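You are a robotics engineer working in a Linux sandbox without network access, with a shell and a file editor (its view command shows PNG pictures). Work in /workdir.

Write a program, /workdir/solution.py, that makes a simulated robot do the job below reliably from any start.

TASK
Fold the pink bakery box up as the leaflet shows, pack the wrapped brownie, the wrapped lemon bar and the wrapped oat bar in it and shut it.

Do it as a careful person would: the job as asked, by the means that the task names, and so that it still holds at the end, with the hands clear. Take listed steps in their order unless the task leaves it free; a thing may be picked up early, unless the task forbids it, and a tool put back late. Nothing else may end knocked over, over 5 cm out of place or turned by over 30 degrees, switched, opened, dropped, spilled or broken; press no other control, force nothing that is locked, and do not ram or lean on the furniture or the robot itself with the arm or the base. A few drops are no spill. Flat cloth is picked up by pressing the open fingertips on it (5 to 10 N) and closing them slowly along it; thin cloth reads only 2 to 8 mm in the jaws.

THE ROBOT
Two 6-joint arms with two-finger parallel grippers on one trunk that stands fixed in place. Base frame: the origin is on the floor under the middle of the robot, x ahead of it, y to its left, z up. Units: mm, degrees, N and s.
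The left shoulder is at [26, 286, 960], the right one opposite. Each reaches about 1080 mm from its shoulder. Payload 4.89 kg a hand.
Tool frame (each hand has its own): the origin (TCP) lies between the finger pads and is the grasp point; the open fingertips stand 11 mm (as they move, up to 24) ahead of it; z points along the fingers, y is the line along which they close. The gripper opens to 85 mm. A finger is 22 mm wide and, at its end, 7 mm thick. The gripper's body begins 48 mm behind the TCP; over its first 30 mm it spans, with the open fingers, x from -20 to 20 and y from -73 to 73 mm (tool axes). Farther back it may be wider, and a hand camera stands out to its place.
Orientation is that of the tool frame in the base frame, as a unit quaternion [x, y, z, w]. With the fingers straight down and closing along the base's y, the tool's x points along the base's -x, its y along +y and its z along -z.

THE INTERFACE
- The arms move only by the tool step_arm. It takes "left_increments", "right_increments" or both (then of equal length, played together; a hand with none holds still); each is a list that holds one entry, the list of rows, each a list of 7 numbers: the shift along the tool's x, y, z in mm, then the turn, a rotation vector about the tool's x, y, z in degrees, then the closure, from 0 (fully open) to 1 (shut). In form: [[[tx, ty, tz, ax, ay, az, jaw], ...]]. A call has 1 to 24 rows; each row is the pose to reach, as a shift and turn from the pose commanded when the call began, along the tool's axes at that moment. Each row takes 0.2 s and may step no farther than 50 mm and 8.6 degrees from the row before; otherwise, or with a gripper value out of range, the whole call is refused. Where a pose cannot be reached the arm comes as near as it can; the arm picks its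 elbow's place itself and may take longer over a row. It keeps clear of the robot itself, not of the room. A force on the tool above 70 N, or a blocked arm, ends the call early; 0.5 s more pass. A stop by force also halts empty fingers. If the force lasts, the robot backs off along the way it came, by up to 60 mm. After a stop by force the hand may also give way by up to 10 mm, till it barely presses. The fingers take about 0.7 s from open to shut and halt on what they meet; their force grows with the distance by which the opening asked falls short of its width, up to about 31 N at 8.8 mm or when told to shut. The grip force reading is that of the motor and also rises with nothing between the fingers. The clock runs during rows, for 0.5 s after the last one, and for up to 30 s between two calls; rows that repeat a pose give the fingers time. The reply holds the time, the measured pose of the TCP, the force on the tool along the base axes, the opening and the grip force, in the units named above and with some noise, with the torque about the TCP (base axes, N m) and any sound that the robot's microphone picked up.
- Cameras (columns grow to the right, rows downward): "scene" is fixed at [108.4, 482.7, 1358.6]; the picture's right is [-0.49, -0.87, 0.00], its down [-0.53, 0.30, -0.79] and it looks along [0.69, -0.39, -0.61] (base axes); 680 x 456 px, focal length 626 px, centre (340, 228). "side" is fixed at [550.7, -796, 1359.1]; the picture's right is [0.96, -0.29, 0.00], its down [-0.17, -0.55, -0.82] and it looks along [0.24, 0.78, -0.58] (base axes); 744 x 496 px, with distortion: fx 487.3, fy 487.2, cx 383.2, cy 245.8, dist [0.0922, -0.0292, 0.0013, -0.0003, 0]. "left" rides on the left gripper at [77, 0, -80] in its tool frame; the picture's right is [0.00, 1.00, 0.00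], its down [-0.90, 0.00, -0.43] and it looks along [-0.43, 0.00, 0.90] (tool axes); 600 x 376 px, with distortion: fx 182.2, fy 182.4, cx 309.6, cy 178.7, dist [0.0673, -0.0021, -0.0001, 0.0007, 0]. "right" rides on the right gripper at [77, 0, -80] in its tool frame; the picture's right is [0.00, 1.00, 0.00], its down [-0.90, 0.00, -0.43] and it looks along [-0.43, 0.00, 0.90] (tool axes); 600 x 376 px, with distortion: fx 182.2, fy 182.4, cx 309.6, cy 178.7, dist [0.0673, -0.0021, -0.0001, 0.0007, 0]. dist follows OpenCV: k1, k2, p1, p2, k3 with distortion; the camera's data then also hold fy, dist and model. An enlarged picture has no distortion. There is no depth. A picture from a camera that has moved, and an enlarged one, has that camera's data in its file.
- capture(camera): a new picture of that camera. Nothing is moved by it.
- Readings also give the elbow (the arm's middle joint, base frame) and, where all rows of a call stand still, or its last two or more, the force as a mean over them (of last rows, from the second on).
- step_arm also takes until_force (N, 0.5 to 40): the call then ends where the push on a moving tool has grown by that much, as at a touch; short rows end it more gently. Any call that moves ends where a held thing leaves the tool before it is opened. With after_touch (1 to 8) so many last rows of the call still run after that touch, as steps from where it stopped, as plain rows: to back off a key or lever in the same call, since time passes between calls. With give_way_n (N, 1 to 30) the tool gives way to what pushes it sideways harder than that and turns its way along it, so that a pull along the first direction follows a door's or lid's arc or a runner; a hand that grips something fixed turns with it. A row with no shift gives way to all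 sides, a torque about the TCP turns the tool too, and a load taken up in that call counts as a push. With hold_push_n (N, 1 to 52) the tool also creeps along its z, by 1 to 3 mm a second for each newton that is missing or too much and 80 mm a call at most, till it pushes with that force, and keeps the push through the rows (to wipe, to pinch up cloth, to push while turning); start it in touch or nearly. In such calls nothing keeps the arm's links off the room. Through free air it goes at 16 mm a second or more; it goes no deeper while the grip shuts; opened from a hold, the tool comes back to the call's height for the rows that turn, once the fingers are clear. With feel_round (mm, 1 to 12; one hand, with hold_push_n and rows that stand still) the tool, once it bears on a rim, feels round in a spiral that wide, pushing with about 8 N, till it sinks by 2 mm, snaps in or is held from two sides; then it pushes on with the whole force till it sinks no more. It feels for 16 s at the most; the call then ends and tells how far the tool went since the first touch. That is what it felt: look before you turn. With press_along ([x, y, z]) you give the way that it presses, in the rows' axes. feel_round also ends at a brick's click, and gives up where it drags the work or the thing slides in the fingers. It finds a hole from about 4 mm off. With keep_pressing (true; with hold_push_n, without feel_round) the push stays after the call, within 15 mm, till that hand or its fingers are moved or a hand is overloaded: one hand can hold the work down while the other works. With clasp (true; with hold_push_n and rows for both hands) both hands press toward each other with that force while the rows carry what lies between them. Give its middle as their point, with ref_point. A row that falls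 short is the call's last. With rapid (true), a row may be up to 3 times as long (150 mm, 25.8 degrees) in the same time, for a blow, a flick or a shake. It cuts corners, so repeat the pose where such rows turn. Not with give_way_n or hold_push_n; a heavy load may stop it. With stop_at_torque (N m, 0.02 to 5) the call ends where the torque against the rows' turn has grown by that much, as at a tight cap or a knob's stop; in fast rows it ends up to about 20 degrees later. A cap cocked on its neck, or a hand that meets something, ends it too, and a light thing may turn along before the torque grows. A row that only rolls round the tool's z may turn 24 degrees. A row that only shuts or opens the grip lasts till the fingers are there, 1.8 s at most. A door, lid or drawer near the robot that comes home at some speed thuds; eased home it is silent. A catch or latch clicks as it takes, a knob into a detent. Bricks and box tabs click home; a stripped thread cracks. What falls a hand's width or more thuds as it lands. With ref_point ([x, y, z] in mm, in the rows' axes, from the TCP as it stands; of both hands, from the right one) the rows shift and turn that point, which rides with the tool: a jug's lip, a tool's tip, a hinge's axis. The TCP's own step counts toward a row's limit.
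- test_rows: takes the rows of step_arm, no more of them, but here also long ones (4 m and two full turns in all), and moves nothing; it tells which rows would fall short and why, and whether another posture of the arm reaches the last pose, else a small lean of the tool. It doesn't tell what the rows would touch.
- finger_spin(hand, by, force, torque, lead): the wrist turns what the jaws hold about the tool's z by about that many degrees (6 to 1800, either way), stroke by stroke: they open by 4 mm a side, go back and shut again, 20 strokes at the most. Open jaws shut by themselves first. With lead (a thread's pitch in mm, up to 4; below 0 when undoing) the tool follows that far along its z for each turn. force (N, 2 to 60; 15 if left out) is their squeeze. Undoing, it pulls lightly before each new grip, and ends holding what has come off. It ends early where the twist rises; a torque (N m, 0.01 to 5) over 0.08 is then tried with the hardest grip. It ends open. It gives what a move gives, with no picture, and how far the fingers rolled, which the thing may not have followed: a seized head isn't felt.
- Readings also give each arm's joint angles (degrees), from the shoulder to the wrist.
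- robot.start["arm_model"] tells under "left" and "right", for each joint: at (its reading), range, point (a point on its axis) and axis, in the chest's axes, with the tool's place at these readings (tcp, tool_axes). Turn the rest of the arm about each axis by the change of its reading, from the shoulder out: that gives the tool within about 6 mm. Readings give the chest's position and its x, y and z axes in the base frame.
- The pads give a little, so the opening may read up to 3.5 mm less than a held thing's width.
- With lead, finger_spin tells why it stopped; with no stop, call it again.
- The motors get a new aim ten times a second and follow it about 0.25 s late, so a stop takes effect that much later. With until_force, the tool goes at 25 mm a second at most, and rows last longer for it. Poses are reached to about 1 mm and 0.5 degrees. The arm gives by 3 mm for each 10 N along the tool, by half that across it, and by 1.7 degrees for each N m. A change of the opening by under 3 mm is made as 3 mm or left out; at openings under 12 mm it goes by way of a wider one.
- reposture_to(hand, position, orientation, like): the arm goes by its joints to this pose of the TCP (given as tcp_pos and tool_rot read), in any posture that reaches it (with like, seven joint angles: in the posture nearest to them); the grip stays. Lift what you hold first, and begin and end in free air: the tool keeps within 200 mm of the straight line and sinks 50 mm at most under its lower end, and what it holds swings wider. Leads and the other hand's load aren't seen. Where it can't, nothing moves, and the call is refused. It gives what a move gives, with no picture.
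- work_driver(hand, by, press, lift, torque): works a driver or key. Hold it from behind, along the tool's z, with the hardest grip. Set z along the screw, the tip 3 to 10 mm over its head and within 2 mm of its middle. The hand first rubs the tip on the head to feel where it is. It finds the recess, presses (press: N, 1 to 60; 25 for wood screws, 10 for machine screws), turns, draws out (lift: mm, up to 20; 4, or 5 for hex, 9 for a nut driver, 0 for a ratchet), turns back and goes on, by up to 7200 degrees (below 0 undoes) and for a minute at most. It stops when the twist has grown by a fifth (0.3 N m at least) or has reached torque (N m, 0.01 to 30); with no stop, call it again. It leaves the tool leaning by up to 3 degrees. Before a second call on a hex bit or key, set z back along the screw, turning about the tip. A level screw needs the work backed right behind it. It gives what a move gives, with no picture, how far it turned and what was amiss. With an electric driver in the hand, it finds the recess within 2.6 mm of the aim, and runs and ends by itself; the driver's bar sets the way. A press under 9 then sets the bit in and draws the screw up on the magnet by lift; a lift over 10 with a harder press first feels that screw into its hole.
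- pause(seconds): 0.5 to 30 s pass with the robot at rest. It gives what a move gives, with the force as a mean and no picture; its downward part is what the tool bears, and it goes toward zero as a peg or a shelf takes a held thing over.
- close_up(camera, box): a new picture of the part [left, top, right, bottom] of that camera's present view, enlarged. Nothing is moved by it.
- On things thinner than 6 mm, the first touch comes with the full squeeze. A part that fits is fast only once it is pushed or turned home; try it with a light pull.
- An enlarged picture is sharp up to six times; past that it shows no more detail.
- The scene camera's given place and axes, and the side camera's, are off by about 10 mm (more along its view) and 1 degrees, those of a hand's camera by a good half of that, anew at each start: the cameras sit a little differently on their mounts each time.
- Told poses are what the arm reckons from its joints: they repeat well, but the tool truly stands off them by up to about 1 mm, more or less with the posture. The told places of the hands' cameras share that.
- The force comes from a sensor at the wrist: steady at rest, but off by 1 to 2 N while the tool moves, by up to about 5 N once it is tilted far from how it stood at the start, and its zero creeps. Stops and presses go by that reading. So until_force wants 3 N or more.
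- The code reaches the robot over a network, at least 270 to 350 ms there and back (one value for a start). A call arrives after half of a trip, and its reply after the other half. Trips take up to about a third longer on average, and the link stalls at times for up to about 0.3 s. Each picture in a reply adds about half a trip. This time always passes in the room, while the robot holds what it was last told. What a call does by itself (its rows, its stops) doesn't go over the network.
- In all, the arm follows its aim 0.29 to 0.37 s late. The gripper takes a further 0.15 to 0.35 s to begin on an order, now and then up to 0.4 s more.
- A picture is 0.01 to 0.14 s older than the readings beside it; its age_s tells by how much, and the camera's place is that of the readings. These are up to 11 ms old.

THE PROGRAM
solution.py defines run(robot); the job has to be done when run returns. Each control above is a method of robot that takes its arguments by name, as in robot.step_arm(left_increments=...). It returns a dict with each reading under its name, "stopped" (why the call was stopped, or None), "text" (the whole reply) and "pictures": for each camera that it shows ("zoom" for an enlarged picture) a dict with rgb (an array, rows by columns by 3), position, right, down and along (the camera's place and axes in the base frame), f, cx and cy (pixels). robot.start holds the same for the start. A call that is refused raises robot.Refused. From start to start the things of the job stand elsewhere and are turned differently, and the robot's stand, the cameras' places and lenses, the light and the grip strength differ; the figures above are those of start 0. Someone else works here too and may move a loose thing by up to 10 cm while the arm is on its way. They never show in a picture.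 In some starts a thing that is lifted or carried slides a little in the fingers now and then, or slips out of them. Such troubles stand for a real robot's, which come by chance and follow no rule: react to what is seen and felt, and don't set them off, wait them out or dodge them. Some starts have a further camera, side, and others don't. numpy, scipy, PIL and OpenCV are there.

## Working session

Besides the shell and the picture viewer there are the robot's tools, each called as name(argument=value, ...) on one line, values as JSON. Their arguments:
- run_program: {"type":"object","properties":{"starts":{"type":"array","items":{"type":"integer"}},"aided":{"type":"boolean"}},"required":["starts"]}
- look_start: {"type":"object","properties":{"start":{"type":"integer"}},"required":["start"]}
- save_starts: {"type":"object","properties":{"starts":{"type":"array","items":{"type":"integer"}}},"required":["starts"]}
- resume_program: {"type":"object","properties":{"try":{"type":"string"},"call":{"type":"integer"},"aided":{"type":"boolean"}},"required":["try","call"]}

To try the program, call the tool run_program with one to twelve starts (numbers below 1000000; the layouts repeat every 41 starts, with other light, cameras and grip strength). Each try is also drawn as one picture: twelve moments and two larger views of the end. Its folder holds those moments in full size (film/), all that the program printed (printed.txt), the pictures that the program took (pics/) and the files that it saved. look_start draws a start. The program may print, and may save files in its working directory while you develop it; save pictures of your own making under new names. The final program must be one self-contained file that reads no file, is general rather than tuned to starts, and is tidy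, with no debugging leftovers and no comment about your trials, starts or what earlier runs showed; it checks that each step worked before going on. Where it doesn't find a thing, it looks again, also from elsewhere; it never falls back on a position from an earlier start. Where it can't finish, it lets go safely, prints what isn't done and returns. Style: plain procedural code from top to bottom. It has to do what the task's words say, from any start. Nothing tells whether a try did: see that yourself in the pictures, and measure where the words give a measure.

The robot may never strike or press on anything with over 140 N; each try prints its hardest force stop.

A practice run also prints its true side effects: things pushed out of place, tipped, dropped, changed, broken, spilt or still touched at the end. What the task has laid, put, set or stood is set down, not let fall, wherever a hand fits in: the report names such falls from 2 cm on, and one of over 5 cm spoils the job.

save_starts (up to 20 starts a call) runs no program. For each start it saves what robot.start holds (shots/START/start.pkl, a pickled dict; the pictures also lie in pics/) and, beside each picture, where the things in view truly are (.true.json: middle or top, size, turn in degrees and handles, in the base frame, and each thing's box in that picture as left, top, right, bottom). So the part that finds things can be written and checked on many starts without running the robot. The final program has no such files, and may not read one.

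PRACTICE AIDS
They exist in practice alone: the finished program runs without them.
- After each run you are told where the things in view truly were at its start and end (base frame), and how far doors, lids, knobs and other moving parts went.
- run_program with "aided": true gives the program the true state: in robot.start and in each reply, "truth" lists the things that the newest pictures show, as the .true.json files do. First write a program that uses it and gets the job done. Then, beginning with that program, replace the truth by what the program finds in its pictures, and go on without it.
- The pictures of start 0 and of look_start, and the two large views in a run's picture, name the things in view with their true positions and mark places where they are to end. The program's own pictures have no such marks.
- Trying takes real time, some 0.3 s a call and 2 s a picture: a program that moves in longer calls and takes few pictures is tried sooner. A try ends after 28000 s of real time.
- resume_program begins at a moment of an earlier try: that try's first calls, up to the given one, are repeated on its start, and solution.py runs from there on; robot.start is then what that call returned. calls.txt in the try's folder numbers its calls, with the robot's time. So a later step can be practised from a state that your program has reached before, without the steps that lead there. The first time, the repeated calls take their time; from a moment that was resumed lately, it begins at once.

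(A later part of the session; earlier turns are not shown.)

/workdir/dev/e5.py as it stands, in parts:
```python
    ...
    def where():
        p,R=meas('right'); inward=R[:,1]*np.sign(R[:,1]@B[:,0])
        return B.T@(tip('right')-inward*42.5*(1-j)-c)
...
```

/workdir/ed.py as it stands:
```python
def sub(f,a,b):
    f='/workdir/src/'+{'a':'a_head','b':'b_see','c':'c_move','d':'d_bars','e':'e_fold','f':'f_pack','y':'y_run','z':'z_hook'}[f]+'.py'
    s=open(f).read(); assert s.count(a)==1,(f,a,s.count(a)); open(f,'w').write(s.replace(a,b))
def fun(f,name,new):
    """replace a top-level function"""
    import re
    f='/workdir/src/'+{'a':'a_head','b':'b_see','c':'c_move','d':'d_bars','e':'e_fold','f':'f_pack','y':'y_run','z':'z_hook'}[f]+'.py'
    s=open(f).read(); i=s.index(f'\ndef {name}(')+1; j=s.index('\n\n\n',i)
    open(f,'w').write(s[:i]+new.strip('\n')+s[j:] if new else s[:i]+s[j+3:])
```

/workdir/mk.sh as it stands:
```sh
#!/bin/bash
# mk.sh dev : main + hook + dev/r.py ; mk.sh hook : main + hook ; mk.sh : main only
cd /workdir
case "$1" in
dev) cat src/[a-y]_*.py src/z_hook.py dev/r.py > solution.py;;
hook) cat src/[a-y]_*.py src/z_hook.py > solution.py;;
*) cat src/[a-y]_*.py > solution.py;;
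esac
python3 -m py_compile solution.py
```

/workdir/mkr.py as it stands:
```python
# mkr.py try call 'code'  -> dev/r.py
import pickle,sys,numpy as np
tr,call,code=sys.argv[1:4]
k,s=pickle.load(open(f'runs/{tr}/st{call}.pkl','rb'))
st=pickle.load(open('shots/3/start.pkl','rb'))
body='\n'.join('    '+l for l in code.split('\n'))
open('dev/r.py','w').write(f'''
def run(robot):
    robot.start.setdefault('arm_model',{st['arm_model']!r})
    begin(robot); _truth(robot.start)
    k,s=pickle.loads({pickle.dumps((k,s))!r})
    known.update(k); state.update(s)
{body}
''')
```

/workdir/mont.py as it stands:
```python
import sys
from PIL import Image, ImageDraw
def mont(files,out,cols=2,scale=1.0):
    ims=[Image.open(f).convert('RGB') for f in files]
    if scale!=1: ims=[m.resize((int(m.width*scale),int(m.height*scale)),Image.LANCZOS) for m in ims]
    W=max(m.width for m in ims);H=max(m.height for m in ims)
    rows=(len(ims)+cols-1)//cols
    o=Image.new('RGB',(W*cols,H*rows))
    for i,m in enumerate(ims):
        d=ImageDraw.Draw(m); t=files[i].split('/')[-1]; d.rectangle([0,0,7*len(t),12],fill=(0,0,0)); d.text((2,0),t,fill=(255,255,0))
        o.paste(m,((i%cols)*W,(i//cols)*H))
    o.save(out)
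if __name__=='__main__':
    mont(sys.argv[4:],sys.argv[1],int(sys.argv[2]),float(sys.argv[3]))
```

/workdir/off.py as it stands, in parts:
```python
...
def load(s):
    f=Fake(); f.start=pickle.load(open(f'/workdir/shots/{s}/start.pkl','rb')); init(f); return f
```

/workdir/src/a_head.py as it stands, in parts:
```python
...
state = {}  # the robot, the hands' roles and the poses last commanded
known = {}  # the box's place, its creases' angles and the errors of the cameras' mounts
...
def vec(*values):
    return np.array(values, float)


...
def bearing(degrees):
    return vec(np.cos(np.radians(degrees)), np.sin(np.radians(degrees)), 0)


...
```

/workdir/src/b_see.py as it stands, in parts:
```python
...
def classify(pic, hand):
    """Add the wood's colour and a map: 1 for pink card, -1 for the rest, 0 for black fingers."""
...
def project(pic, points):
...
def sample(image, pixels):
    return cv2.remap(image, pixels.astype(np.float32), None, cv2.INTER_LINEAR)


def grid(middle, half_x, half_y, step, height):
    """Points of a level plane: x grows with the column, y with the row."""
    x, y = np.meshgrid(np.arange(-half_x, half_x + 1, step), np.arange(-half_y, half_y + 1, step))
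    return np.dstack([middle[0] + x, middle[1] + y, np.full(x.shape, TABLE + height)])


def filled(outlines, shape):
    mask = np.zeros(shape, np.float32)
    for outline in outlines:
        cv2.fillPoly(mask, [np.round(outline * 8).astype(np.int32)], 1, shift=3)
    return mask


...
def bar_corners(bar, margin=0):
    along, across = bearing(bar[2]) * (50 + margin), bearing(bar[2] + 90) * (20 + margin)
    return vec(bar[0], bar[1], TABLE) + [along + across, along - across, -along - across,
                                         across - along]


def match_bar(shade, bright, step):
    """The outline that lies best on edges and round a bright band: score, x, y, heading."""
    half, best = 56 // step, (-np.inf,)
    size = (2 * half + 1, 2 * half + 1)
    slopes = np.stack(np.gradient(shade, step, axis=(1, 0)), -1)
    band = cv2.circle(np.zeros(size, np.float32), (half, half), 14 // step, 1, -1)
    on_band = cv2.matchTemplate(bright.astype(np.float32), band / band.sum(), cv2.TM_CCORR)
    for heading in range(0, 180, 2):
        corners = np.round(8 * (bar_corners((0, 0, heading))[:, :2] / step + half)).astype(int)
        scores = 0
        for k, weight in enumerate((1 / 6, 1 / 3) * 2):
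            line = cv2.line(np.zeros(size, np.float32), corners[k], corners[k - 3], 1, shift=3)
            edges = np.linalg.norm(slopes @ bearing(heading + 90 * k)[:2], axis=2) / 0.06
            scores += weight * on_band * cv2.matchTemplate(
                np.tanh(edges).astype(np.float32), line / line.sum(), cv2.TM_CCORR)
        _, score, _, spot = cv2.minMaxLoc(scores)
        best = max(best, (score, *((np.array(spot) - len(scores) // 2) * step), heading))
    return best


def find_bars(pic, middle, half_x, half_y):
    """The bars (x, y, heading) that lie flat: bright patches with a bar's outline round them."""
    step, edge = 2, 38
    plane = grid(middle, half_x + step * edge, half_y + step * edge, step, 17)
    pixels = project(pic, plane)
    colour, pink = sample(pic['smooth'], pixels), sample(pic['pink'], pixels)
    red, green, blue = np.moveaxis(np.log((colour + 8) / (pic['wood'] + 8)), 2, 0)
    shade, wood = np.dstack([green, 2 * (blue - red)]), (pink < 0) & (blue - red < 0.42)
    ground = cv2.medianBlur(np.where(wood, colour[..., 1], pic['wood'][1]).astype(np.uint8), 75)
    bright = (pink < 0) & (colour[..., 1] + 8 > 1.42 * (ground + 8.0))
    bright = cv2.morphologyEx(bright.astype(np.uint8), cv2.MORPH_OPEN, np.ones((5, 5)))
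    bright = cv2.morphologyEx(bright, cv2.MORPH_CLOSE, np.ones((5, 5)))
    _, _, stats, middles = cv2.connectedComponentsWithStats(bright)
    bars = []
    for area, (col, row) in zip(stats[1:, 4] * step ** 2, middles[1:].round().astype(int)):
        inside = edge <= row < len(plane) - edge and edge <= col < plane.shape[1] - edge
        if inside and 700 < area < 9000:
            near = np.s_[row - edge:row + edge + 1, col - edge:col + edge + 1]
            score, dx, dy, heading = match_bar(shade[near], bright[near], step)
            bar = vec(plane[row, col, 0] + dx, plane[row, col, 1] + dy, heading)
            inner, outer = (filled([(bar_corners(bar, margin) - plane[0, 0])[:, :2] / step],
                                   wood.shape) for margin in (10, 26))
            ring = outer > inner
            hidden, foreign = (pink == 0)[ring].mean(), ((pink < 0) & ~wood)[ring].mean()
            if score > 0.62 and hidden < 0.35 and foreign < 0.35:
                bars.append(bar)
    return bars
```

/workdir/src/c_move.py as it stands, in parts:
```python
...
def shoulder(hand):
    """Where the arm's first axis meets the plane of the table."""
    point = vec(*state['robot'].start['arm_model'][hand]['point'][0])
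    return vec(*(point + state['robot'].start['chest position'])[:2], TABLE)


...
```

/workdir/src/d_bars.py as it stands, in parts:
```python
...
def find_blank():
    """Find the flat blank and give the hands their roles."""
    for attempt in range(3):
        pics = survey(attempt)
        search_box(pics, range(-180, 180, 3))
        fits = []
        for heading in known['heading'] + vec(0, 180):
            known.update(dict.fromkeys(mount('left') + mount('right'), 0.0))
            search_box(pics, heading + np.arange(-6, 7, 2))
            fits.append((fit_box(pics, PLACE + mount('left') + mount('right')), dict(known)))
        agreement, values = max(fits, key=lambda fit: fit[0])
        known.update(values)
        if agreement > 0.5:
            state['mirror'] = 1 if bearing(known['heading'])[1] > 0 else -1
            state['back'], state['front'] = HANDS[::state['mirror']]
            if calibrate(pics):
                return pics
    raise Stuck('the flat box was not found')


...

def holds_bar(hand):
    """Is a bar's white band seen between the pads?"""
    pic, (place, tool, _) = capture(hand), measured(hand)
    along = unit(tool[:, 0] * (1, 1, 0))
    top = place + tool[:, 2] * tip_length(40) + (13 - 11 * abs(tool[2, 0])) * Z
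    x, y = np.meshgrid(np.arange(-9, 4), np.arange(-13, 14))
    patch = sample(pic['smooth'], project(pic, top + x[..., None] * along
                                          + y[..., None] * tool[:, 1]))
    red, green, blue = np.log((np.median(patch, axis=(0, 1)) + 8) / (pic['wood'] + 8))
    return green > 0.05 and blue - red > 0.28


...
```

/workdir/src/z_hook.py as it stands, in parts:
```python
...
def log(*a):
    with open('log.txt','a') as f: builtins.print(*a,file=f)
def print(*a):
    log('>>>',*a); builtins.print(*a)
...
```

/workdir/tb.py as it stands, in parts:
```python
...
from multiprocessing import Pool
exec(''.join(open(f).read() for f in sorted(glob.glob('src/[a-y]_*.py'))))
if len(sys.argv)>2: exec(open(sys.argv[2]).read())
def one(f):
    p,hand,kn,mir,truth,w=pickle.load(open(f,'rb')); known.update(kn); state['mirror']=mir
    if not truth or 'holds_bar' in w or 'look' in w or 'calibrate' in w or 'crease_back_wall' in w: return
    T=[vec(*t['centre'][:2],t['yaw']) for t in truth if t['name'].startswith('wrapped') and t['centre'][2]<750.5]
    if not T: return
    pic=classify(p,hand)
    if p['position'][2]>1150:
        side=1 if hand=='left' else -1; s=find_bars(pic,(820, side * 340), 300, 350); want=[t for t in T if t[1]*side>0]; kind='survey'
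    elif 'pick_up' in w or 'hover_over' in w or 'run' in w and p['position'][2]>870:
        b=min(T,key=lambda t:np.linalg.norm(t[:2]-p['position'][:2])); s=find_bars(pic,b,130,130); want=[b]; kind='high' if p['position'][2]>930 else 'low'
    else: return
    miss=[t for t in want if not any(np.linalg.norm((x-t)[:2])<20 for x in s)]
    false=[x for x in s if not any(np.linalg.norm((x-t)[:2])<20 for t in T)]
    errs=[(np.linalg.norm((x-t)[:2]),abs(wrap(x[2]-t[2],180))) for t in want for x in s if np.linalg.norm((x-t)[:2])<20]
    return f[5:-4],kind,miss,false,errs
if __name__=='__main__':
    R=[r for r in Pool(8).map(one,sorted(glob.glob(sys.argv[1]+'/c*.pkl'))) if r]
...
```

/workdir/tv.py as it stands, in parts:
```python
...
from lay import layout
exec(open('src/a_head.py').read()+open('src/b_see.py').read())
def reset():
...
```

View /tmp/o.png

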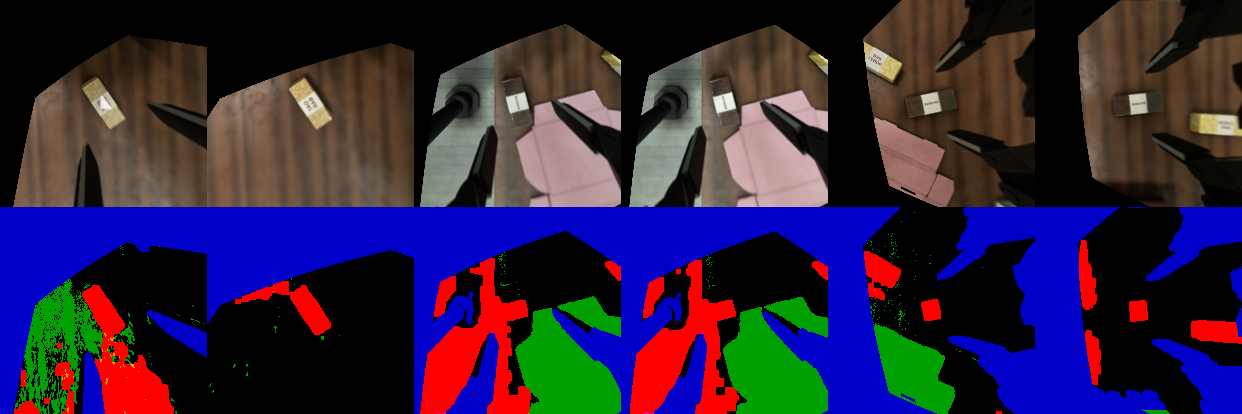

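```bash
cd /workdir; cat > /tmp/e3.py <<'EOF'
from ed import *
s=open('src/b_see.py').read()
i=s.index('def match_bar(')
s=s[:i]+'''def match_outline(shade, seen, step):
    """For each point of a top view: how well a bar's outline round it lies on edges, and how turned."""
    half, headings, scores = 56 // step, np.arange(0, 180, 2), []
    slopes = np.stack(np.gradient(shade, step, axis=(1, 0)), -1)
    for heading in headings:
        corners = np.round(8 * (bar_corners((0, 0, heading))[:, :2] / step + half)).astype(int)
        scores.append(0)
        for k, weight in enumerate((1 / 3, 2 / 3)):  # the ends, then the sides
            lines = cv2.polylines(np.zeros((2 * half + 1,) * 2, np.float32),
                                  [corners[[k, k + 1]], corners[[k + 2, k - 1]]], False, 1, shift=3)
            edges = np.linalg.norm(slopes @ bearing(heading + 90 * k)[:2], axis=2) / 0.06
            scores[-1] += weight * cv2.filter2D(np.tanh(edges) * seen, -1, lines / lines.sum())
    return np.max(scores, axis=0), headings[np.argmax(scores, axis=0)]


def find_bars(pic, middle, half_x, half_y):
    """The bars (x, y, heading) that lie flat: outlines round a bright band, on wood or card."""
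    step, edge = 2, 38
    plane = grid(middle, half_x + step * edge, half_y + step * edge, step, 17)
    pixels = project(pic, plane)
    colour, pink = sample(pic['smooth'], pixels), sample(pic['pink'], pixels)
    red, green, blue = np.moveaxis(np.log((colour + 8) / (pic['wood'] + 8)), 2, 0)
    seen = cv2.erode((pink != 0).astype(np.uint8), np.ones((5, 5)))
    wood = (pink < 0) & (blue - red < 0.42)
    ground = cv2.medianBlur(np.where(wood, colour[..., 1], pic['wood'][1]).astype(np.uint8), 75)
    bright = (pink < 0) & (colour[..., 1] + 8 > 1.42 * (ground + 8.0))
    bright = cv2.morphologyEx(bright.astype(np.float32), cv2.MORPH_CLOSE, np.ones((5, 5)))
    scores, headings = match_outline(np.dstack([green, 2 * (blue - red)]), seen, step)
    scores *= cv2.blur(bright, (11, 11))
    scores *= np.pad(np.ones(np.subtract(scores.shape, 2 * edge)), edge)
    bars = []
    while scores.max() > 0.62:
        spot = np.unravel_index(scores.argmax(), scores.shape)
        bar = vec(*plane[spot][:2], headings[spot])
        inner, outer = (filled([(bar_corners(bar, margin) - plane[0, 0])[:, :2] / step],
                               wood.shape) > 0 for margin in (10, 26))
        ring = outer & ~inner
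        if (pink == 0)[ring].mean() < 0.35 and ((pink < 0) & ~wood)[ring].mean() < 0.35:
            bars.append(bar)
        scores[inner] = 0
    return bars


'''
open('src/b_see.py','w').write(s)
EOF
PYTHONPATH=/workdir python3 /tmp/e3.py; sed -i "s/'crease_back_wall' in w/'back_wall' in w[0]/" tb.py; nproc; export OMP_NUM_THREADS=1; time python3 tb.py 'runs/0[23][25689]_*'
```

```text
2
survey 66 pos 50/95/max [ 5.7 14.  15. ] ang [1. 2. 3.]
  miss [] 0
  false [] 0
  bad [('025_start31/c02', [15.0, 1.0]), ('025_start31/c02', [14.4, 1.0]), ('025_start35/c02', [12.8, 1.0]), ('025_start35/c02', [12.8, 0.0]), ('025_start7/c01', [12.2, 0.0]), ('026_start35/c02', [12.8, 1.0]), ('026_start35/c02', [12.8, 0.0]), ('028_start14/c02', [14.0, 1.0])]
high 54 pos 50/95/max [2.  8.2 8.9] ang [1. 2. 2.]
  miss [] 0
  false [('025_start35/c06', [805.0, -390.0, 74.0]), ('029_start35/c09', [802.0, -404.0, 66.0])] 2
  bad [('025_start12/c04', [4.5, 1.0]), ('025_start31/c04', [6.3, 1.0]), ('025_start31/c05', [8.2, 1.0]), ('025_start35/c04', [6.3, 0.0]), ('025_start35/c05', [5.7, 1.0]), ('025_start35/c06', [5.7, 1.0]), ('025_start35/c09', [8.2, 0.0]), ('025_start35/c12', [6.3, 1.0])]
low 38 pos 50/95/max [2.  2.8 6.3] ang [1. 1. 2.]
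  miss [] 0
  false [('029_start0/c10', [805.0, -407.0, 32.0])] 1
  bad [('025_start7/c05', [6.3, 0.0])]
real	2m13.582s
user	4m12.039s
sys	0m7.649s
```

```bash
cd /workdir; cat > /tmp/dbg.py <<'EOF'
import pickle,glob,numpy as np,sys,time
src=''.join(open(f).read() for f in sorted(glob.glob('src/[a-y]_*.py')))
src=src.replace("        if (pink == 0)[ring].mean() <","        print('   cand',np.round(bar),'score %.2f hid %.2f for %.2f'%(scores.max(),(pink==0)[ring].mean(),((pink < 0) & ~wood)[ring].mean()))\n        if (pink == 0)[ring].mean() <").replace("    bars = []\n    while","    bars = []; global DB; DB=(colour,bright,pink)\n    while")
exec(src)
from PIL import Image
ims=[]
for f in sys.argv[1:]:
    p,hand,kn,mir,truth,w=pickle.load(open(f'runs/{f}.pkl','rb')); known.update(kn); state['mirror']=mir
    T=[vec(*t['centre'][:2],t['yaw']) for t in truth if t['name'].startswith('wrapped') and t['centre'][2]<750.5]
    b=min(T,key=lambda t:np.linalg.norm(t[:2]-p['position'][:2])); print(f,np.round(T).tolist(),w)
    t=time.time(); find_bars(classify(p,hand),b,130,130); print(time.time()-t)
    c,br,pk=DB; m=np.dstack([br*255,(pk>0)*160,(pk==0)*200]).astype(np.uint8)
    ims.append(np.vstack([np.clip(c,0,255).astype(np.uint8),m]))
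Image.fromarray(np.hstack(ims)).resize((len(ims)*414,828)).save('/tmp/o.png')
EOF
python3 /tmp/dbg.py 025_start35/c06 029_start35/c09 029_start0/c10
```

```text
025_start35/c06 [[675.0, -318.0, 153.0], [828.0, -405.0, 100.0], [904.0, 236.0, 132.0]] ['pick_up', 'shift_bar']
   cand [ 679. -314.  154.] score 0.93 hid 0.00 for 0.00
   cand [ 805. -390.   74.] score 0.63 hid 0.15 for 0.07
0.7524001598358154
029_start35/c09 [[672.0, -328.0, 165.0], [824.0, -406.0, 100.0], [883.0, 229.0, 130.0]] ['hover_over', 'pick_up']
   cand [ 674. -330.  164.] score 0.92 hid 0.00 for 0.01
   cand [ 802. -404.   66.] score 0.65 hid 0.08 for 0.08
0.6962158679962158
029_start0/c10 [[887.0, -337.0, 168.0], [777.0, -425.0, 30.0], [876.0, 420.0, -9.0]] ['hover_over', 'pick_up']
   cand [ 887. -337.  168.] score 0.98 hid 0.00 for 0.00
   cand [ 805. -407.   32.] score 0.66 hid 0.21 for 0.02
0.7046234607696533
```

View /tmp/o.png

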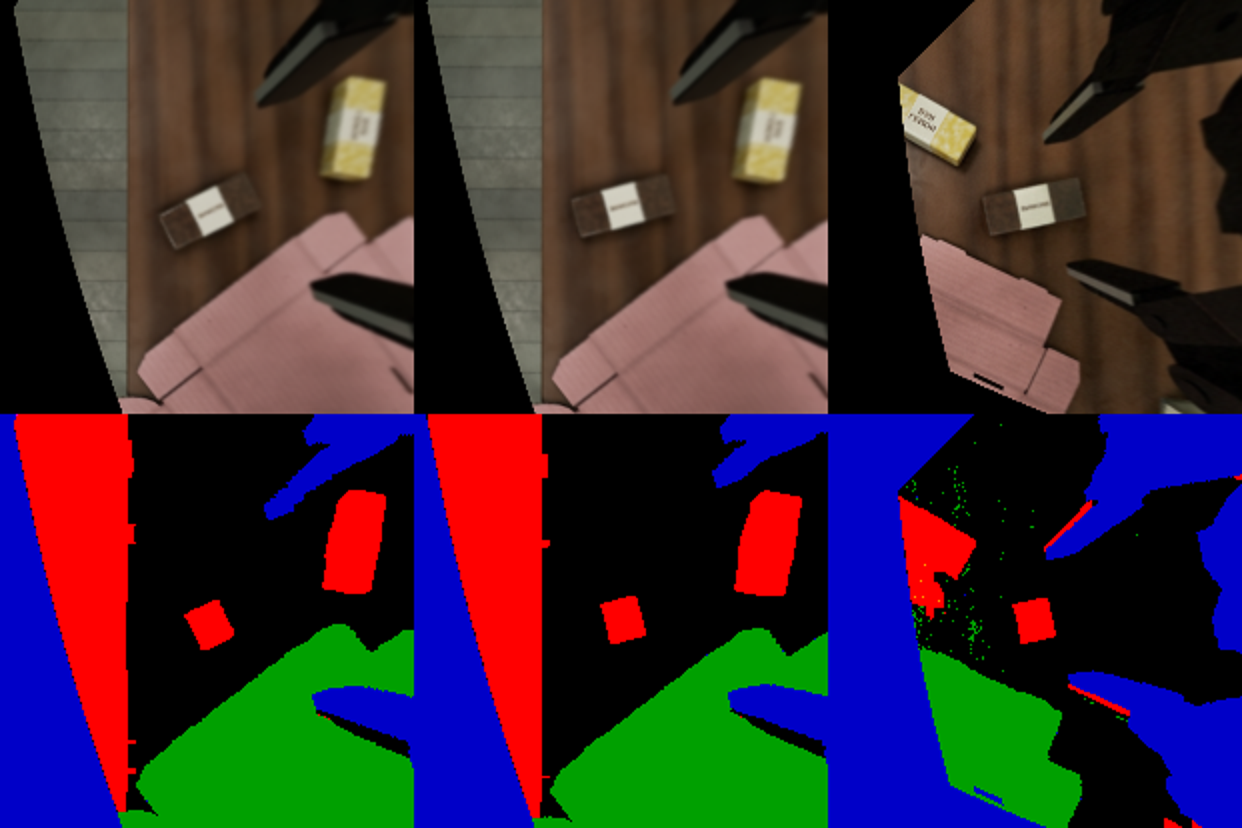

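```bash
cd /workdir; cat > /tmp/e4.py <<'EOF'
from ed import *
sub('b',"""    scores *= np.pad(np.ones(np.subtract(scores.shape, 2 * edge)), edge)
""","")
sub('b',"""        if (pink == 0)[ring].mean() < 0.35 and ((pink < 0) & ~wood)[ring].mean() < 0.35:
            bars.append(bar)
""","""        hidden, foreign = (pink == 0)[ring].mean(), ((pink < 0) & ~wood)[ring].mean()
        if max(hidden, foreign) < 0.35 and (np.abs(bar[:2] - middle[:2]) < (half_x, half_y)).all():
            bars.append(bar)
""")
EOF
PYTHONPATH=/workdir python3 /tmp/e4.py
cat > tb2.py <<'EOF'
import pickle,glob,numpy as np,time,sys
from multiprocessing import Pool
src=''.join(open(f).read() for f in sorted(glob.glob('src/[a-y]_*.py')))
import re
src=re.sub(r"while scores.max\(\) > 0\.\d+","while scores.max() > 0.5",src).replace("            bars.append(bar)\n        scores[inner]","            bars.append(np.r_[bar,scores.max(),hidden,foreign])\n        scores[inner]")
exec(src)
def one(f):
    p,hand,kn,mir,truth,w=pickle.load(open(f,'rb')); known.update(kn); state['mirror']=mir
    if not truth or 'holds_bar' in w or 'look' in w or 'calibrate' in w or 'back_wall' in w[0]: return []
    T=[vec(*t['centre'][:2],t['yaw']) for t in truth if t['name'].startswith('wrapped') and t['centre'][2]<750.5]
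    if not T: return []
    pic=classify(p,hand)
    if p['position'][2]>1150:
        side=1 if hand=='left' else -1; s=find_bars(pic,(820, side * 340), 300, 350); kind='survey'
    elif 'pick_up' in w or 'hover_over' in w:
        b=min(T,key=lambda t:np.linalg.norm(t[:2]-p['position'][:2])); s=find_bars(pic,b,130,130); kind='high' if p['position'][2]>930 else 'low'
    else: return []
    return [(f[5:-4],kind,any(np.linalg.norm(x[:2]-t[:2])<20 for t in T),np.round(x,2).tolist()) for x in s]
if __name__=='__main__':
    R=sum(Pool(2).map(one,sorted(glob.glob(sys.argv[1]+'/c*.pkl'))),[])
    print('true lowest'); [print(r) for r in sorted([r for r in R if r[2]],key=lambda r:r[3][3])[:8]]
    print('true most hidden/foreign'); [print(r) for r in sorted([r for r in R if r[2]],key=lambda r:-max(r[3][4:]))[:5]]
    print('false highest'); [print(r) for r in sorted([r for r in R if not r[2]],key=lambda r:-r[3][3])[:8]]
EOF
export OMP_NUM_THREADS=1; python3 tb2.py 'runs/0[23][25689]_*'
```

```text
true lowest
('029_start9/c02', 'survey', True, [894.0, -514.0, 44.0, 0.67, 0.0, 0.0])
('026_start1/c02', 'survey', True, [734.0, -436.0, 116.0, 0.72, 0.0, 0.0])
('029_start9/c02', 'survey', True, [644.0, -436.0, 76.0, 0.72, 0.0, 0.0])
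('029_start9/c32', 'survey', True, [882.0, -518.0, 44.0, 0.72, 0.0, 0.0])
('028_start14/c02', 'survey', True, [946.0, -378.0, 98.0, 0.73, 0.0, 0.0])
('029_start14/c02', 'survey', True, [946.0, -378.0, 98.0, 0.73, 0.0, 0.0])
('029_start9/c16', 'survey', True, [882.0, -518.0, 44.0, 0.73, 0.0, 0.0])
('029_start9/c40', 'survey', True, [882.0, -518.0, 44.0, 0.73, 0.0, 0.0])
true most hidden/foreign
('029_start0/c09', 'high', True, [779.0, -423.0, 30.0, 0.9, 0.19, 0.0])
('029_start9/c18', 'low', True, [641.0, -443.0, 76.0, 0.86, 0.0, 0.19])
('029_start9/c10', 'low', True, [641.0, -443.0, 74.0, 0.87, 0.0, 0.17])
('029_start9/c38', 'low', True, [641.0, -443.0, 74.0, 0.87, 0.0, 0.17])
('029_start31/c09', 'high', True, [764.0, -188.0, 16.0, 0.83, 0.0, 0.16])
false highest
('029_start0/c10', 'low', False, [805.0, -407.0, 32.0, 0.66, 0.21, 0.02])
('029_start12/c10', 'low', False, [1067.0, -257.0, 96.0, 0.62, 0.19, 0.29])
('026_start2/c01', 'survey', False, [1074.0, 288.0, 14.0, 0.61, 0.0, 0.35])
('025_start12/c02', 'survey', False, [560.0, -640.0, 100.0, 0.6, 0.31, 0.21])
('028_start12/c02', 'survey', False, [560.0, -640.0, 100.0, 0.6, 0.31, 0.21])
('029_start12/c02', 'survey', False, [560.0, -640.0, 100.0, 0.6, 0.31, 0.21])
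('029_start9/c02', 'survey', False, [562.0, -612.0, 100.0, 0.6, 0.25, 0.25])
('026_start1/c02', 'survey', False, [562.0, -592.0, 102.0, 0.59, 0.19, 0.31])
```

```bash
cd /workdir; cat > /tmp/e5.py <<'EOF'
from ed import *
sub('b',"""        hidden, foreign = (pink == 0)[ring].mean(), ((pink < 0) & ~wood)[ring].mean()
        if max(hidden, foreign) < 0.35 and (np.abs(bar[:2] - middle[:2]) < (half_x, half_y)).all():
""","""        score = scores[spot] - 0.5 * ((pink <= 0) & ~wood)[ring].mean()
        if score > 0.6 and (np.abs(bar[:2] - middle[:2]) < (half_x, half_y)).all():
""")
sub('b',"while scores.max() > 0.62:","while scores.max() > 0.6:")
EOF
PYTHONPATH=/workdir python3 /tmp/e5.py; grep -n " 69[2-5]\.[0-9] s" runs/032_start24/calls.txt
python3 mkr.py 032_start24 69 "fold_flap(); look(['back wall','flap'])
pack()
shut_lid(); look(['lid'])"; ./mk.sh dev
```

```text
244:244 693.7 s step_arm
245:245 694.1 s capture
```

resume_program(try="032_start24", call=245, aided=true)

```text
start 24: the program ran to its end; ended at 1009 s after 122 calls; force stops 0; side effects: none; picture: runs/033_start24/film.png
truly, at the start (base frame, mm): pink bakery box middle [774.0, -93.0, 741.0], turned 10.0 degrees; wrapped brownie middle [736.0, -413.0, 749.0], turned 174.0 degrees; pink bakery box inside top [774.0, -91.0, 743.0], turned 10.0 degrees; wrapped lemon bar middle [913.0, -370.0, 749.0], turned -176.0 degrees; wrapped oat bar middle [994.0, 361.0, 749.0], turned 56.0 degrees; pink bakery box left lid wing middle [631.0, 111.0, 741.0], turned to 0.0 degrees (shut 90.0, open 0.0); pink bakery box left back ear middle [639.0, -1.0, 741.0], turned to 0.0 degrees (shut 90.0, open 0.0); pink bakery box lid middle [737.0, 126.0, 741.0], turned to 0.0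 degrees (shut 90.0, open 0.0); pink bakery box left front ear middle [677.0, -223.0, 741.0], turned to -0.0 degrees (shut 90.0, open 0.0); pink bakery box lid flap middle [720.0, 228.0, 741.0], turned to 0.0 degrees (shut 90.0, open 0.0); pink bakery box back wall middle [755.0, 19.0, 741.0], turned to -0.0 degrees (shut 90.0, open 0.0); pink bakery box left side middle [658.0, -112.0, 741.0], turned to 0.0 degrees (shut 90.0, open 0.0); pink bakery box right lid wing middle [843.0, 147.0, 741.0], turned to 0.0 degrees (shut 90.0, open 0.0); pink bakery box inner wall middle [803.0, -263.0, 741.0], turned to -0.0 degrees (shut 90.0, open 0.0); pink bakery box wall top middle [798.0, -234.0, 741.0], turned to -0.0 degrees (shut 90.0, open 0.0); pink bakery box front wall middle [793.0, -204.0, 741.0], turned to -0.0 degrees (shut 90.0, open 0.0)
truly, at the end (base frame, mm): pink bakery box middle [712.0, -108.0, 741.0], turned 1.0 degrees; wrapped brownie middle [769.0, -106.0, 752.0], turned -90.0 degrees; pink bakery box inside top [712.0, -106.0, 743.0], turned 1.0 degrees; wrapped lemon bar middle [656.0, -108.0, 752.0], turned -89.0 degrees; wrapped oat bar middle [713.0, -108.0, 752.0], turned -90.0 degrees; pink bakery box lid middle [712.0, -101.0, 792.0], turned to 93.9 degrees (shut 90.0, open 0.0); pink bakery box wall top middle [713.0, -191.0, 794.0], turned to 91.5 degrees (shut 90.0, open 0.0); pink bakery box right lid wing middle [797.0, -103.0, 771.0], turned to 95.7 degrees (shut 90.0, open 0.0); pink bakery box right side middle [804.0, -107.0, 768.0], turned to 89.6 degrees (shut 90.0, open 0.0); pink bakery box lid flap middle [713.0, -183.0, 768.0], turned to 85.8 degrees (shut 90.0, open 0.0); pink bakery box inner wall middle [713.0, -187.0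, 768.0], turned to 87.8 degrees (shut 90.0, open 0.0); pink bakery box back wall middle [711.0, -20.0, 768.0], turned to 87.7 degrees (shut 90.0, open 0.0); pink bakery box front wall middle [713.0, -195.0, 768.0], turned to 89.5 degrees (shut 90.0, open 0.0); pink bakery box right back ear middle [773.0, -24.0, 768.0], turned to 89.5 degrees (shut 90.0, open 0.0); pink bakery box left lid wing middle [626.0, -104.0, 771.0], turned to 94.3 degrees (shut 90.0, open 0.0); pink bakery box left side middle [620.0, -109.0, 768.0], turned to 89.6 degrees (shut 90.0, open 0.0)
truly, parts that move: pink bakery box left lid wing turns from 90 (shut) to 0 (open) degrees: 0 at the start, 0 to 158.5 on the way, 94.3 at the end; pink bakery box left back ear turns from 90 (shut) to 0 (open) degrees: 0 at the start, 0 to 90 on the way, 89.5 at the end; pink bakery box lid turns from 90 (shut) to 0 (open) degrees: 0 at the start, -0.9 to 93.9 on the way, 93.9 at the end; pink bakery box left front ear turns from 90 (shut) to 0 (open) degrees: -0 at the start, -0 to 90.8 on the way, 89.6 at the end; pink bakery box lid flap turns from 90 (shut) to 0 (open) degrees: 0 at the start, 0 to 100.6 on the way, 85.8 at the end; pink bakery box back wall turns from 90 (shut) to 0 (open) degrees: -0 at the start, -0.2 to 90.5 on the way, 87.7 at the end; pink bakery box left side turns from 90 (shut) to 0 (open) degrees: 0 at the start, 0 to 89.7 on the way, 89.6 at the end; pink bakery box right lid wing turns from 90 (shut) to 0 (open) degrees: 0 at the start, 0 to 161 on the way, 95.7 at the end
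```

```bash
cd /workdir; cat runs/033_start24/log.txt | cut -c1-190 | grep -v "g=66\|^holds"
```

```text
=== fold_flap at call 1 t=694
[4 703s pin] R[0.1,185.2,8.8] F=[2.6,-0.0,0.3] g=44.8/0.1  RBE=83 LF=27 WT=93 RS=90 LBE=84 LS=90 BW=8 IW=86 FW=90 LFE=90 RLW=96 LLW=94
[5 706s pin] R[1.2,185.7,7.0] F=[-0.8,-0.5,35.6] g=48.3/8.6  
[7 712s get_behind] L[-0.3,328.5,14.5] F=[0.4,0.2,0.8] g=44.8/0.1  
[8 716s take_flap] L[0.2,283.4,37.1] F=[1.3,2.0,1.4] g=28.1/1.5  LF=98
[9 720s take_flap] L[-0.4,301.9,22.7] F=[0.6,-3.3,1.3] g=2.7/19.9  LF=89
[13 727s pin] R[0.9,-0.1,8.2] F=[2.0,-0.2,0.1] g=44.8/0.7  
[14 730s pin] R[1.9,0.1,7.2] F=[-4.1,1.9,34.9] g=47.9/6.7  
[16 738s fold_flap] L[-1.5,119.2,230.2] F=[2.2,0.2,-2.1] g=3.0/19.8  RBE=88 LF=45 LBE=88 BW=72 L=7
[17 741s pause] L[-1.4,119.1,230.2] F=[1.2,-0.1,-1.9] g=3.0/19.8 R[1.6,0.2,7.2] F=[-2.7,1.5,34.8] g=47.5/7.5  
[18 746s fold_flap] L[-0.7,286.4,179.9] F=[-0.1,-1.0,-1.1] g=60.4/0.2  RBE=83 LF=51 LBE=84 BW=22 L=-0
snap fold_flap 
fit#[2] q=0.73 [714.1, -106.7, 90.6] err=[2.1, 0.3, -0.4]   
fit#[2] q=0.88 [713.8, -105.9, 90.7] err=[1.8, 1.1, -0.3] {'back wall': 22, 'flap': 52}  
=== pack at call 24 t=755
bars#3  [736, -412, 174]e(0,1,0)
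bars#4  [736, -412, 174]e(0,1,0)
[32 773s pick_up] R[20.4,-305.9,5.2] F=[0.6,-0.1,0.3] g=45.6/0.1  
[34 779s pick_up] R[18.1,-305.8,4.3] F=[0.4,0.5,0.7] g=38.4/0.8  
[35 782s pick_up] R[18.1,-305.8,4.3] F=[0.7,0.1,0.1] g=38.0/1.7  
[36 785s pick_up] R[18.1,-305.8,4.3] F=[0.4,-0.1,0.2] g=37.6/1.1  
[37 789s pick_up] R[18.1,-305.7,4.3] F=[0.5,0.1,0.3] g=36.9/1.4  
[38 792s pick_up] R[18.5,-305.9,46.8] F=[0.5,-0.1,-1.2] g=36.9/2.2  
true bars {'brownie': ([18.0, -306.0, 51.0], 83, 0), 'lemon': ([196.0, -267.0, 9.0], -87, 0), 'oat': ([224.0, 464.0, 9.0], -35, 0)}
[43 805s carry] R[33.2,0.3,43.4] F=[0.3,-0.1,-0.6] g=36.9/0.8  
true bars {'brownie': ([33.0, -0.0, 48.0], 0, 0), 'lemon': ([196.0, -267.0, 9.0], -87, 0), 'oat': ([224.0, 464.0, 9.0], -35, 0)}
[45 807s carry] R[33.1,0.2,25.5] F=[0.2,-0.5,-0.7] g=36.9/2.0  
[46 809s set_down] R[33.3,0.3,8.0] F=[-0.2,0.2,-0.1] g=36.9/1.1  
[47 811s set_down] R[33.2,0.3,9.1] F=[-0.3,-0.2,0.2] g=44.8/0.0  
[48 813s set_down] R[33.0,0.4,83.7] F=[-0.0,-0.9,-0.8] g=44.8/0.0  
fit#[7] q=0.87 [713.6, -106.4, 90.7] err=[1.6, 0.6, -0.3]   
fit#[7] q=0.87 [713.5, -106.5, 90.7] err=[1.5, 0.5, -0.3] {'back wall': 22}  
bars#8  [912, -370, 4]e(-1,0,0)
bars#9  [912, -368, 4]e(-1,2,0)
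[58 835s pick_up] R[195.6,-264.2,5.3] F=[0.1,-0.0,-0.3] g=46.4/0.0  
[59 838s pick_up] R[195.6,-264.3,4.4] F=[0.3,-0.7,-0.1] g=39.5/2.3  
[60 840s pick_up] R[195.3,-264.2,46.6] F=[0.6,-0.0,-1.3] g=39.5/2.5  
true bars {'brownie': ([33.0, 0.0, 12.0], 0, 0), 'lemon': ([195.0, -264.0, 51.0], -87, 0), 'oat': ([224.0, 465.0, 9.0], -35, 0)}
[65 853s carry] R[-33.1,0.1,43.6] F=[0.4,0.1,-0.2] g=39.5/1.6  
true bars {'brownie': ([33.0, 0.0, 12.0], 0, 0), 'lemon': ([-34.0, -0.0, 48.0], -1, 0), 'oat': ([224.0, 465.0, 9.0], -35, 0)}
[67 855s carry] R[-33.3,0.2,26.0] F=[0.1,0.2,-0.2] g=39.5/1.6  
[68 857s set_down] R[-32.7,-0.0,7.5] F=[0.5,-0.2,-0.7] g=39.5/2.3  
[69 859s set_down] R[-32.6,-0.0,8.5] F=[0.1,-0.1,0.1] g=45.2/0.0  
[70 861s set_down] R[-32.8,0.1,83.4] F=[1.0,-0.4,-0.3] g=45.2/0.2  
fit#[12] q=0.86 [713.5, -106.2, 90.7] err=[1.5, 0.8, -0.3]   
fit#[12] q=0.82 [713.4, -106.5, 90.6] err=[1.4, 0.5, -0.4] {'back wall': 22}  
[74 873s spread_bars] R[0.3,0.2,8.9] F=[0.4,0.1,0.1] g=0.0/19.2  
[75 879s spread_bars] R[-0.0,-0.4,80.1] F=[0.5,0.1,-0.6] g=36.1/0.0  
bars#13  [933, 361, 56]e(1,0,0)
bars#14  [933, 361, 56]e(1,0,0)
[83 898s pick_up] L[224.8,463.6,7.0] F=[-0.0,-0.9,0.2] g=46.0/0.0  
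[84 902s pick_up] L[224.8,463.6,6.1] F=[0.3,-0.6,0.2] g=39.1/2.7  
[85 904s pick_up] L[224.2,463.6,47.8] F=[0.8,-0.6,-1.5] g=39.1/2.2  
true bars {'brownie': ([56.0, -0.0, 12.0], -1, 0), 'lemon': ([-55.0, 0.0, 12.0], 1, 0), 'oat': ([225.0, 464.0, 50.0], -35, 0)}
[90 918s carry] L[-0.7,-0.9,43.7] F=[0.6,-0.4,-0.5] g=39.1/2.3  
true bars {'brownie': ([56.0, -0.0, 12.0], -1, 0), 'lemon': ([-55.0, 0.0, 12.0], 1, 0), 'oat': ([-0.0, -2.0, 47.0], -1, 1)}
[92 920s carry] L[-1.0,-1.0,25.6] F=[0.2,-1.0,0.3] g=39.1/2.2  
[93 922s set_down] L[-0.9,-0.8,8.8] F=[0.9,-0.7,1.7] g=39.1/2.3  
[94 925s set_down] L[-0.9,-0.9,8.7] F=[0.5,-0.7,0.3] g=45.2/0.0  
[95 926s set_down] L[-1.0,-0.6,83.4] F=[0.6,-0.7,-0.5] g=45.2/0.2  
fit#[17] q=0.81 [714.2, -106.2, 90.8] err=[2.2, 0.8, -0.2]   
fit#[17] q=0.85 [714.1, -106.0, 90.8] err=[2.1, 1.0, -0.2] {'back wall': 22}  
snap pack 
=== shut_lid at call 98 t=931
[101 942s pin] R[0.3,-88.0,59.0] F=[2.1,-0.4,-1.3] g=44.8/0.1  
[102 944s pin] R[1.3,-89.7,51.7] F=[-0.1,-3.5,21.1] g=46.7/4.1  
[105 961s shut_lid] L[-1.4,55.9,77.6] F=[-0.7,0.1,0.8] g=85.1/0.7  RBE=90 WT=92 LBE=90 BW=90 IW=88 LFE=91 L=54
[108 966s shut_lid] R[0.7,-137.0,97.3] F=[0.7,-0.1,-0.6] g=0.0/19.5  LFE=90
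[109 968s shut_lid] L[-0.8,49.6,65.5] F=[0.6,0.1,1.6] g=85.1/0.5  L=68
[110 973s shut_lid] R[0.4,-84.3,56.2] F=[0.7,-2.2,0.3] g=0.0/15.3  LF=101 BW=88 L=77
[111 976s shut_lid] L[-0.5,47.4,56.0] e=[-1,0,4] F=[-0.9,2.6,6.4] g=85.5/0.5  L=81
[112 978s shut_lid] R[0.4,-109.8,90.4] F=[0.2,-0.4,-0.6] g=0.0/19.4  LF=94 L=83
[113 981s shut_lid] L[-0.5,46.6,40.8] F=[-0.0,-0.9,1.8] g=85.1/0.7  LF=86 L=94
[114 983s shut_lid] R[0.7,-51.3,72.7] F=[0.8,-0.1,-0.5] g=0.0/19.8  
[115 986s shut_lid] R[0.4,-51.7,55.6] F=[0.9,-0.2,-0.8] g=0.0/19.8  
[116 997s pause] L[-0.5,46.7,40.5] F=[0.1,-0.7,1.6] g=85.1/0.5 R[0.4,-51.7,55.6] F=[0.9,-0.1,-0.5] g=0.0/19.2  
[117 999s shut_lid] L[-0.5,46.8,46.2] F=[-0.0,-0.4,-0.5] g=85.1/0.1 R[0.2,-51.7,61.5] F=[0.8,-0.0,-0.5] g=0.0/20.0  
[118 1000s shut_lid] L[-0.8,46.8,115.8] F=[0.1,-0.9,-1.0] g=85.1/0.1 R[0.3,-51.6,131.2] F=[1.2,0.4,-0.5] g=0.0/19.3  
snap shut_lid 
fit#[20] q=0.55 [712.4, -106.7, 90.6] err=[0.4, 1.3, -0.4]   
fit#[20] q=0.61 [712.3, -106.8, 90.7] err=[0.3, 1.2, -0.3] {'lid': 88}  
fit#[21] q=0.74 [714.6, -106.9, 90.3] err=[2.6, 1.1, -0.7]   
fit#[21] q=0.73 [715.2, -106.9, 90.8] err=[3.2, 1.1, -0.2] {'lid': 89}  
```

```bash
cd /workdir; python3 mont.py /tmp/o.png 2 0.6 runs/033_start24/f20.jpg runs/033_start24/f21.jpg runs/033_start24/f17.jpg runs/033_start24/s19_shut_lid.png
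```

```text
(no output)
```

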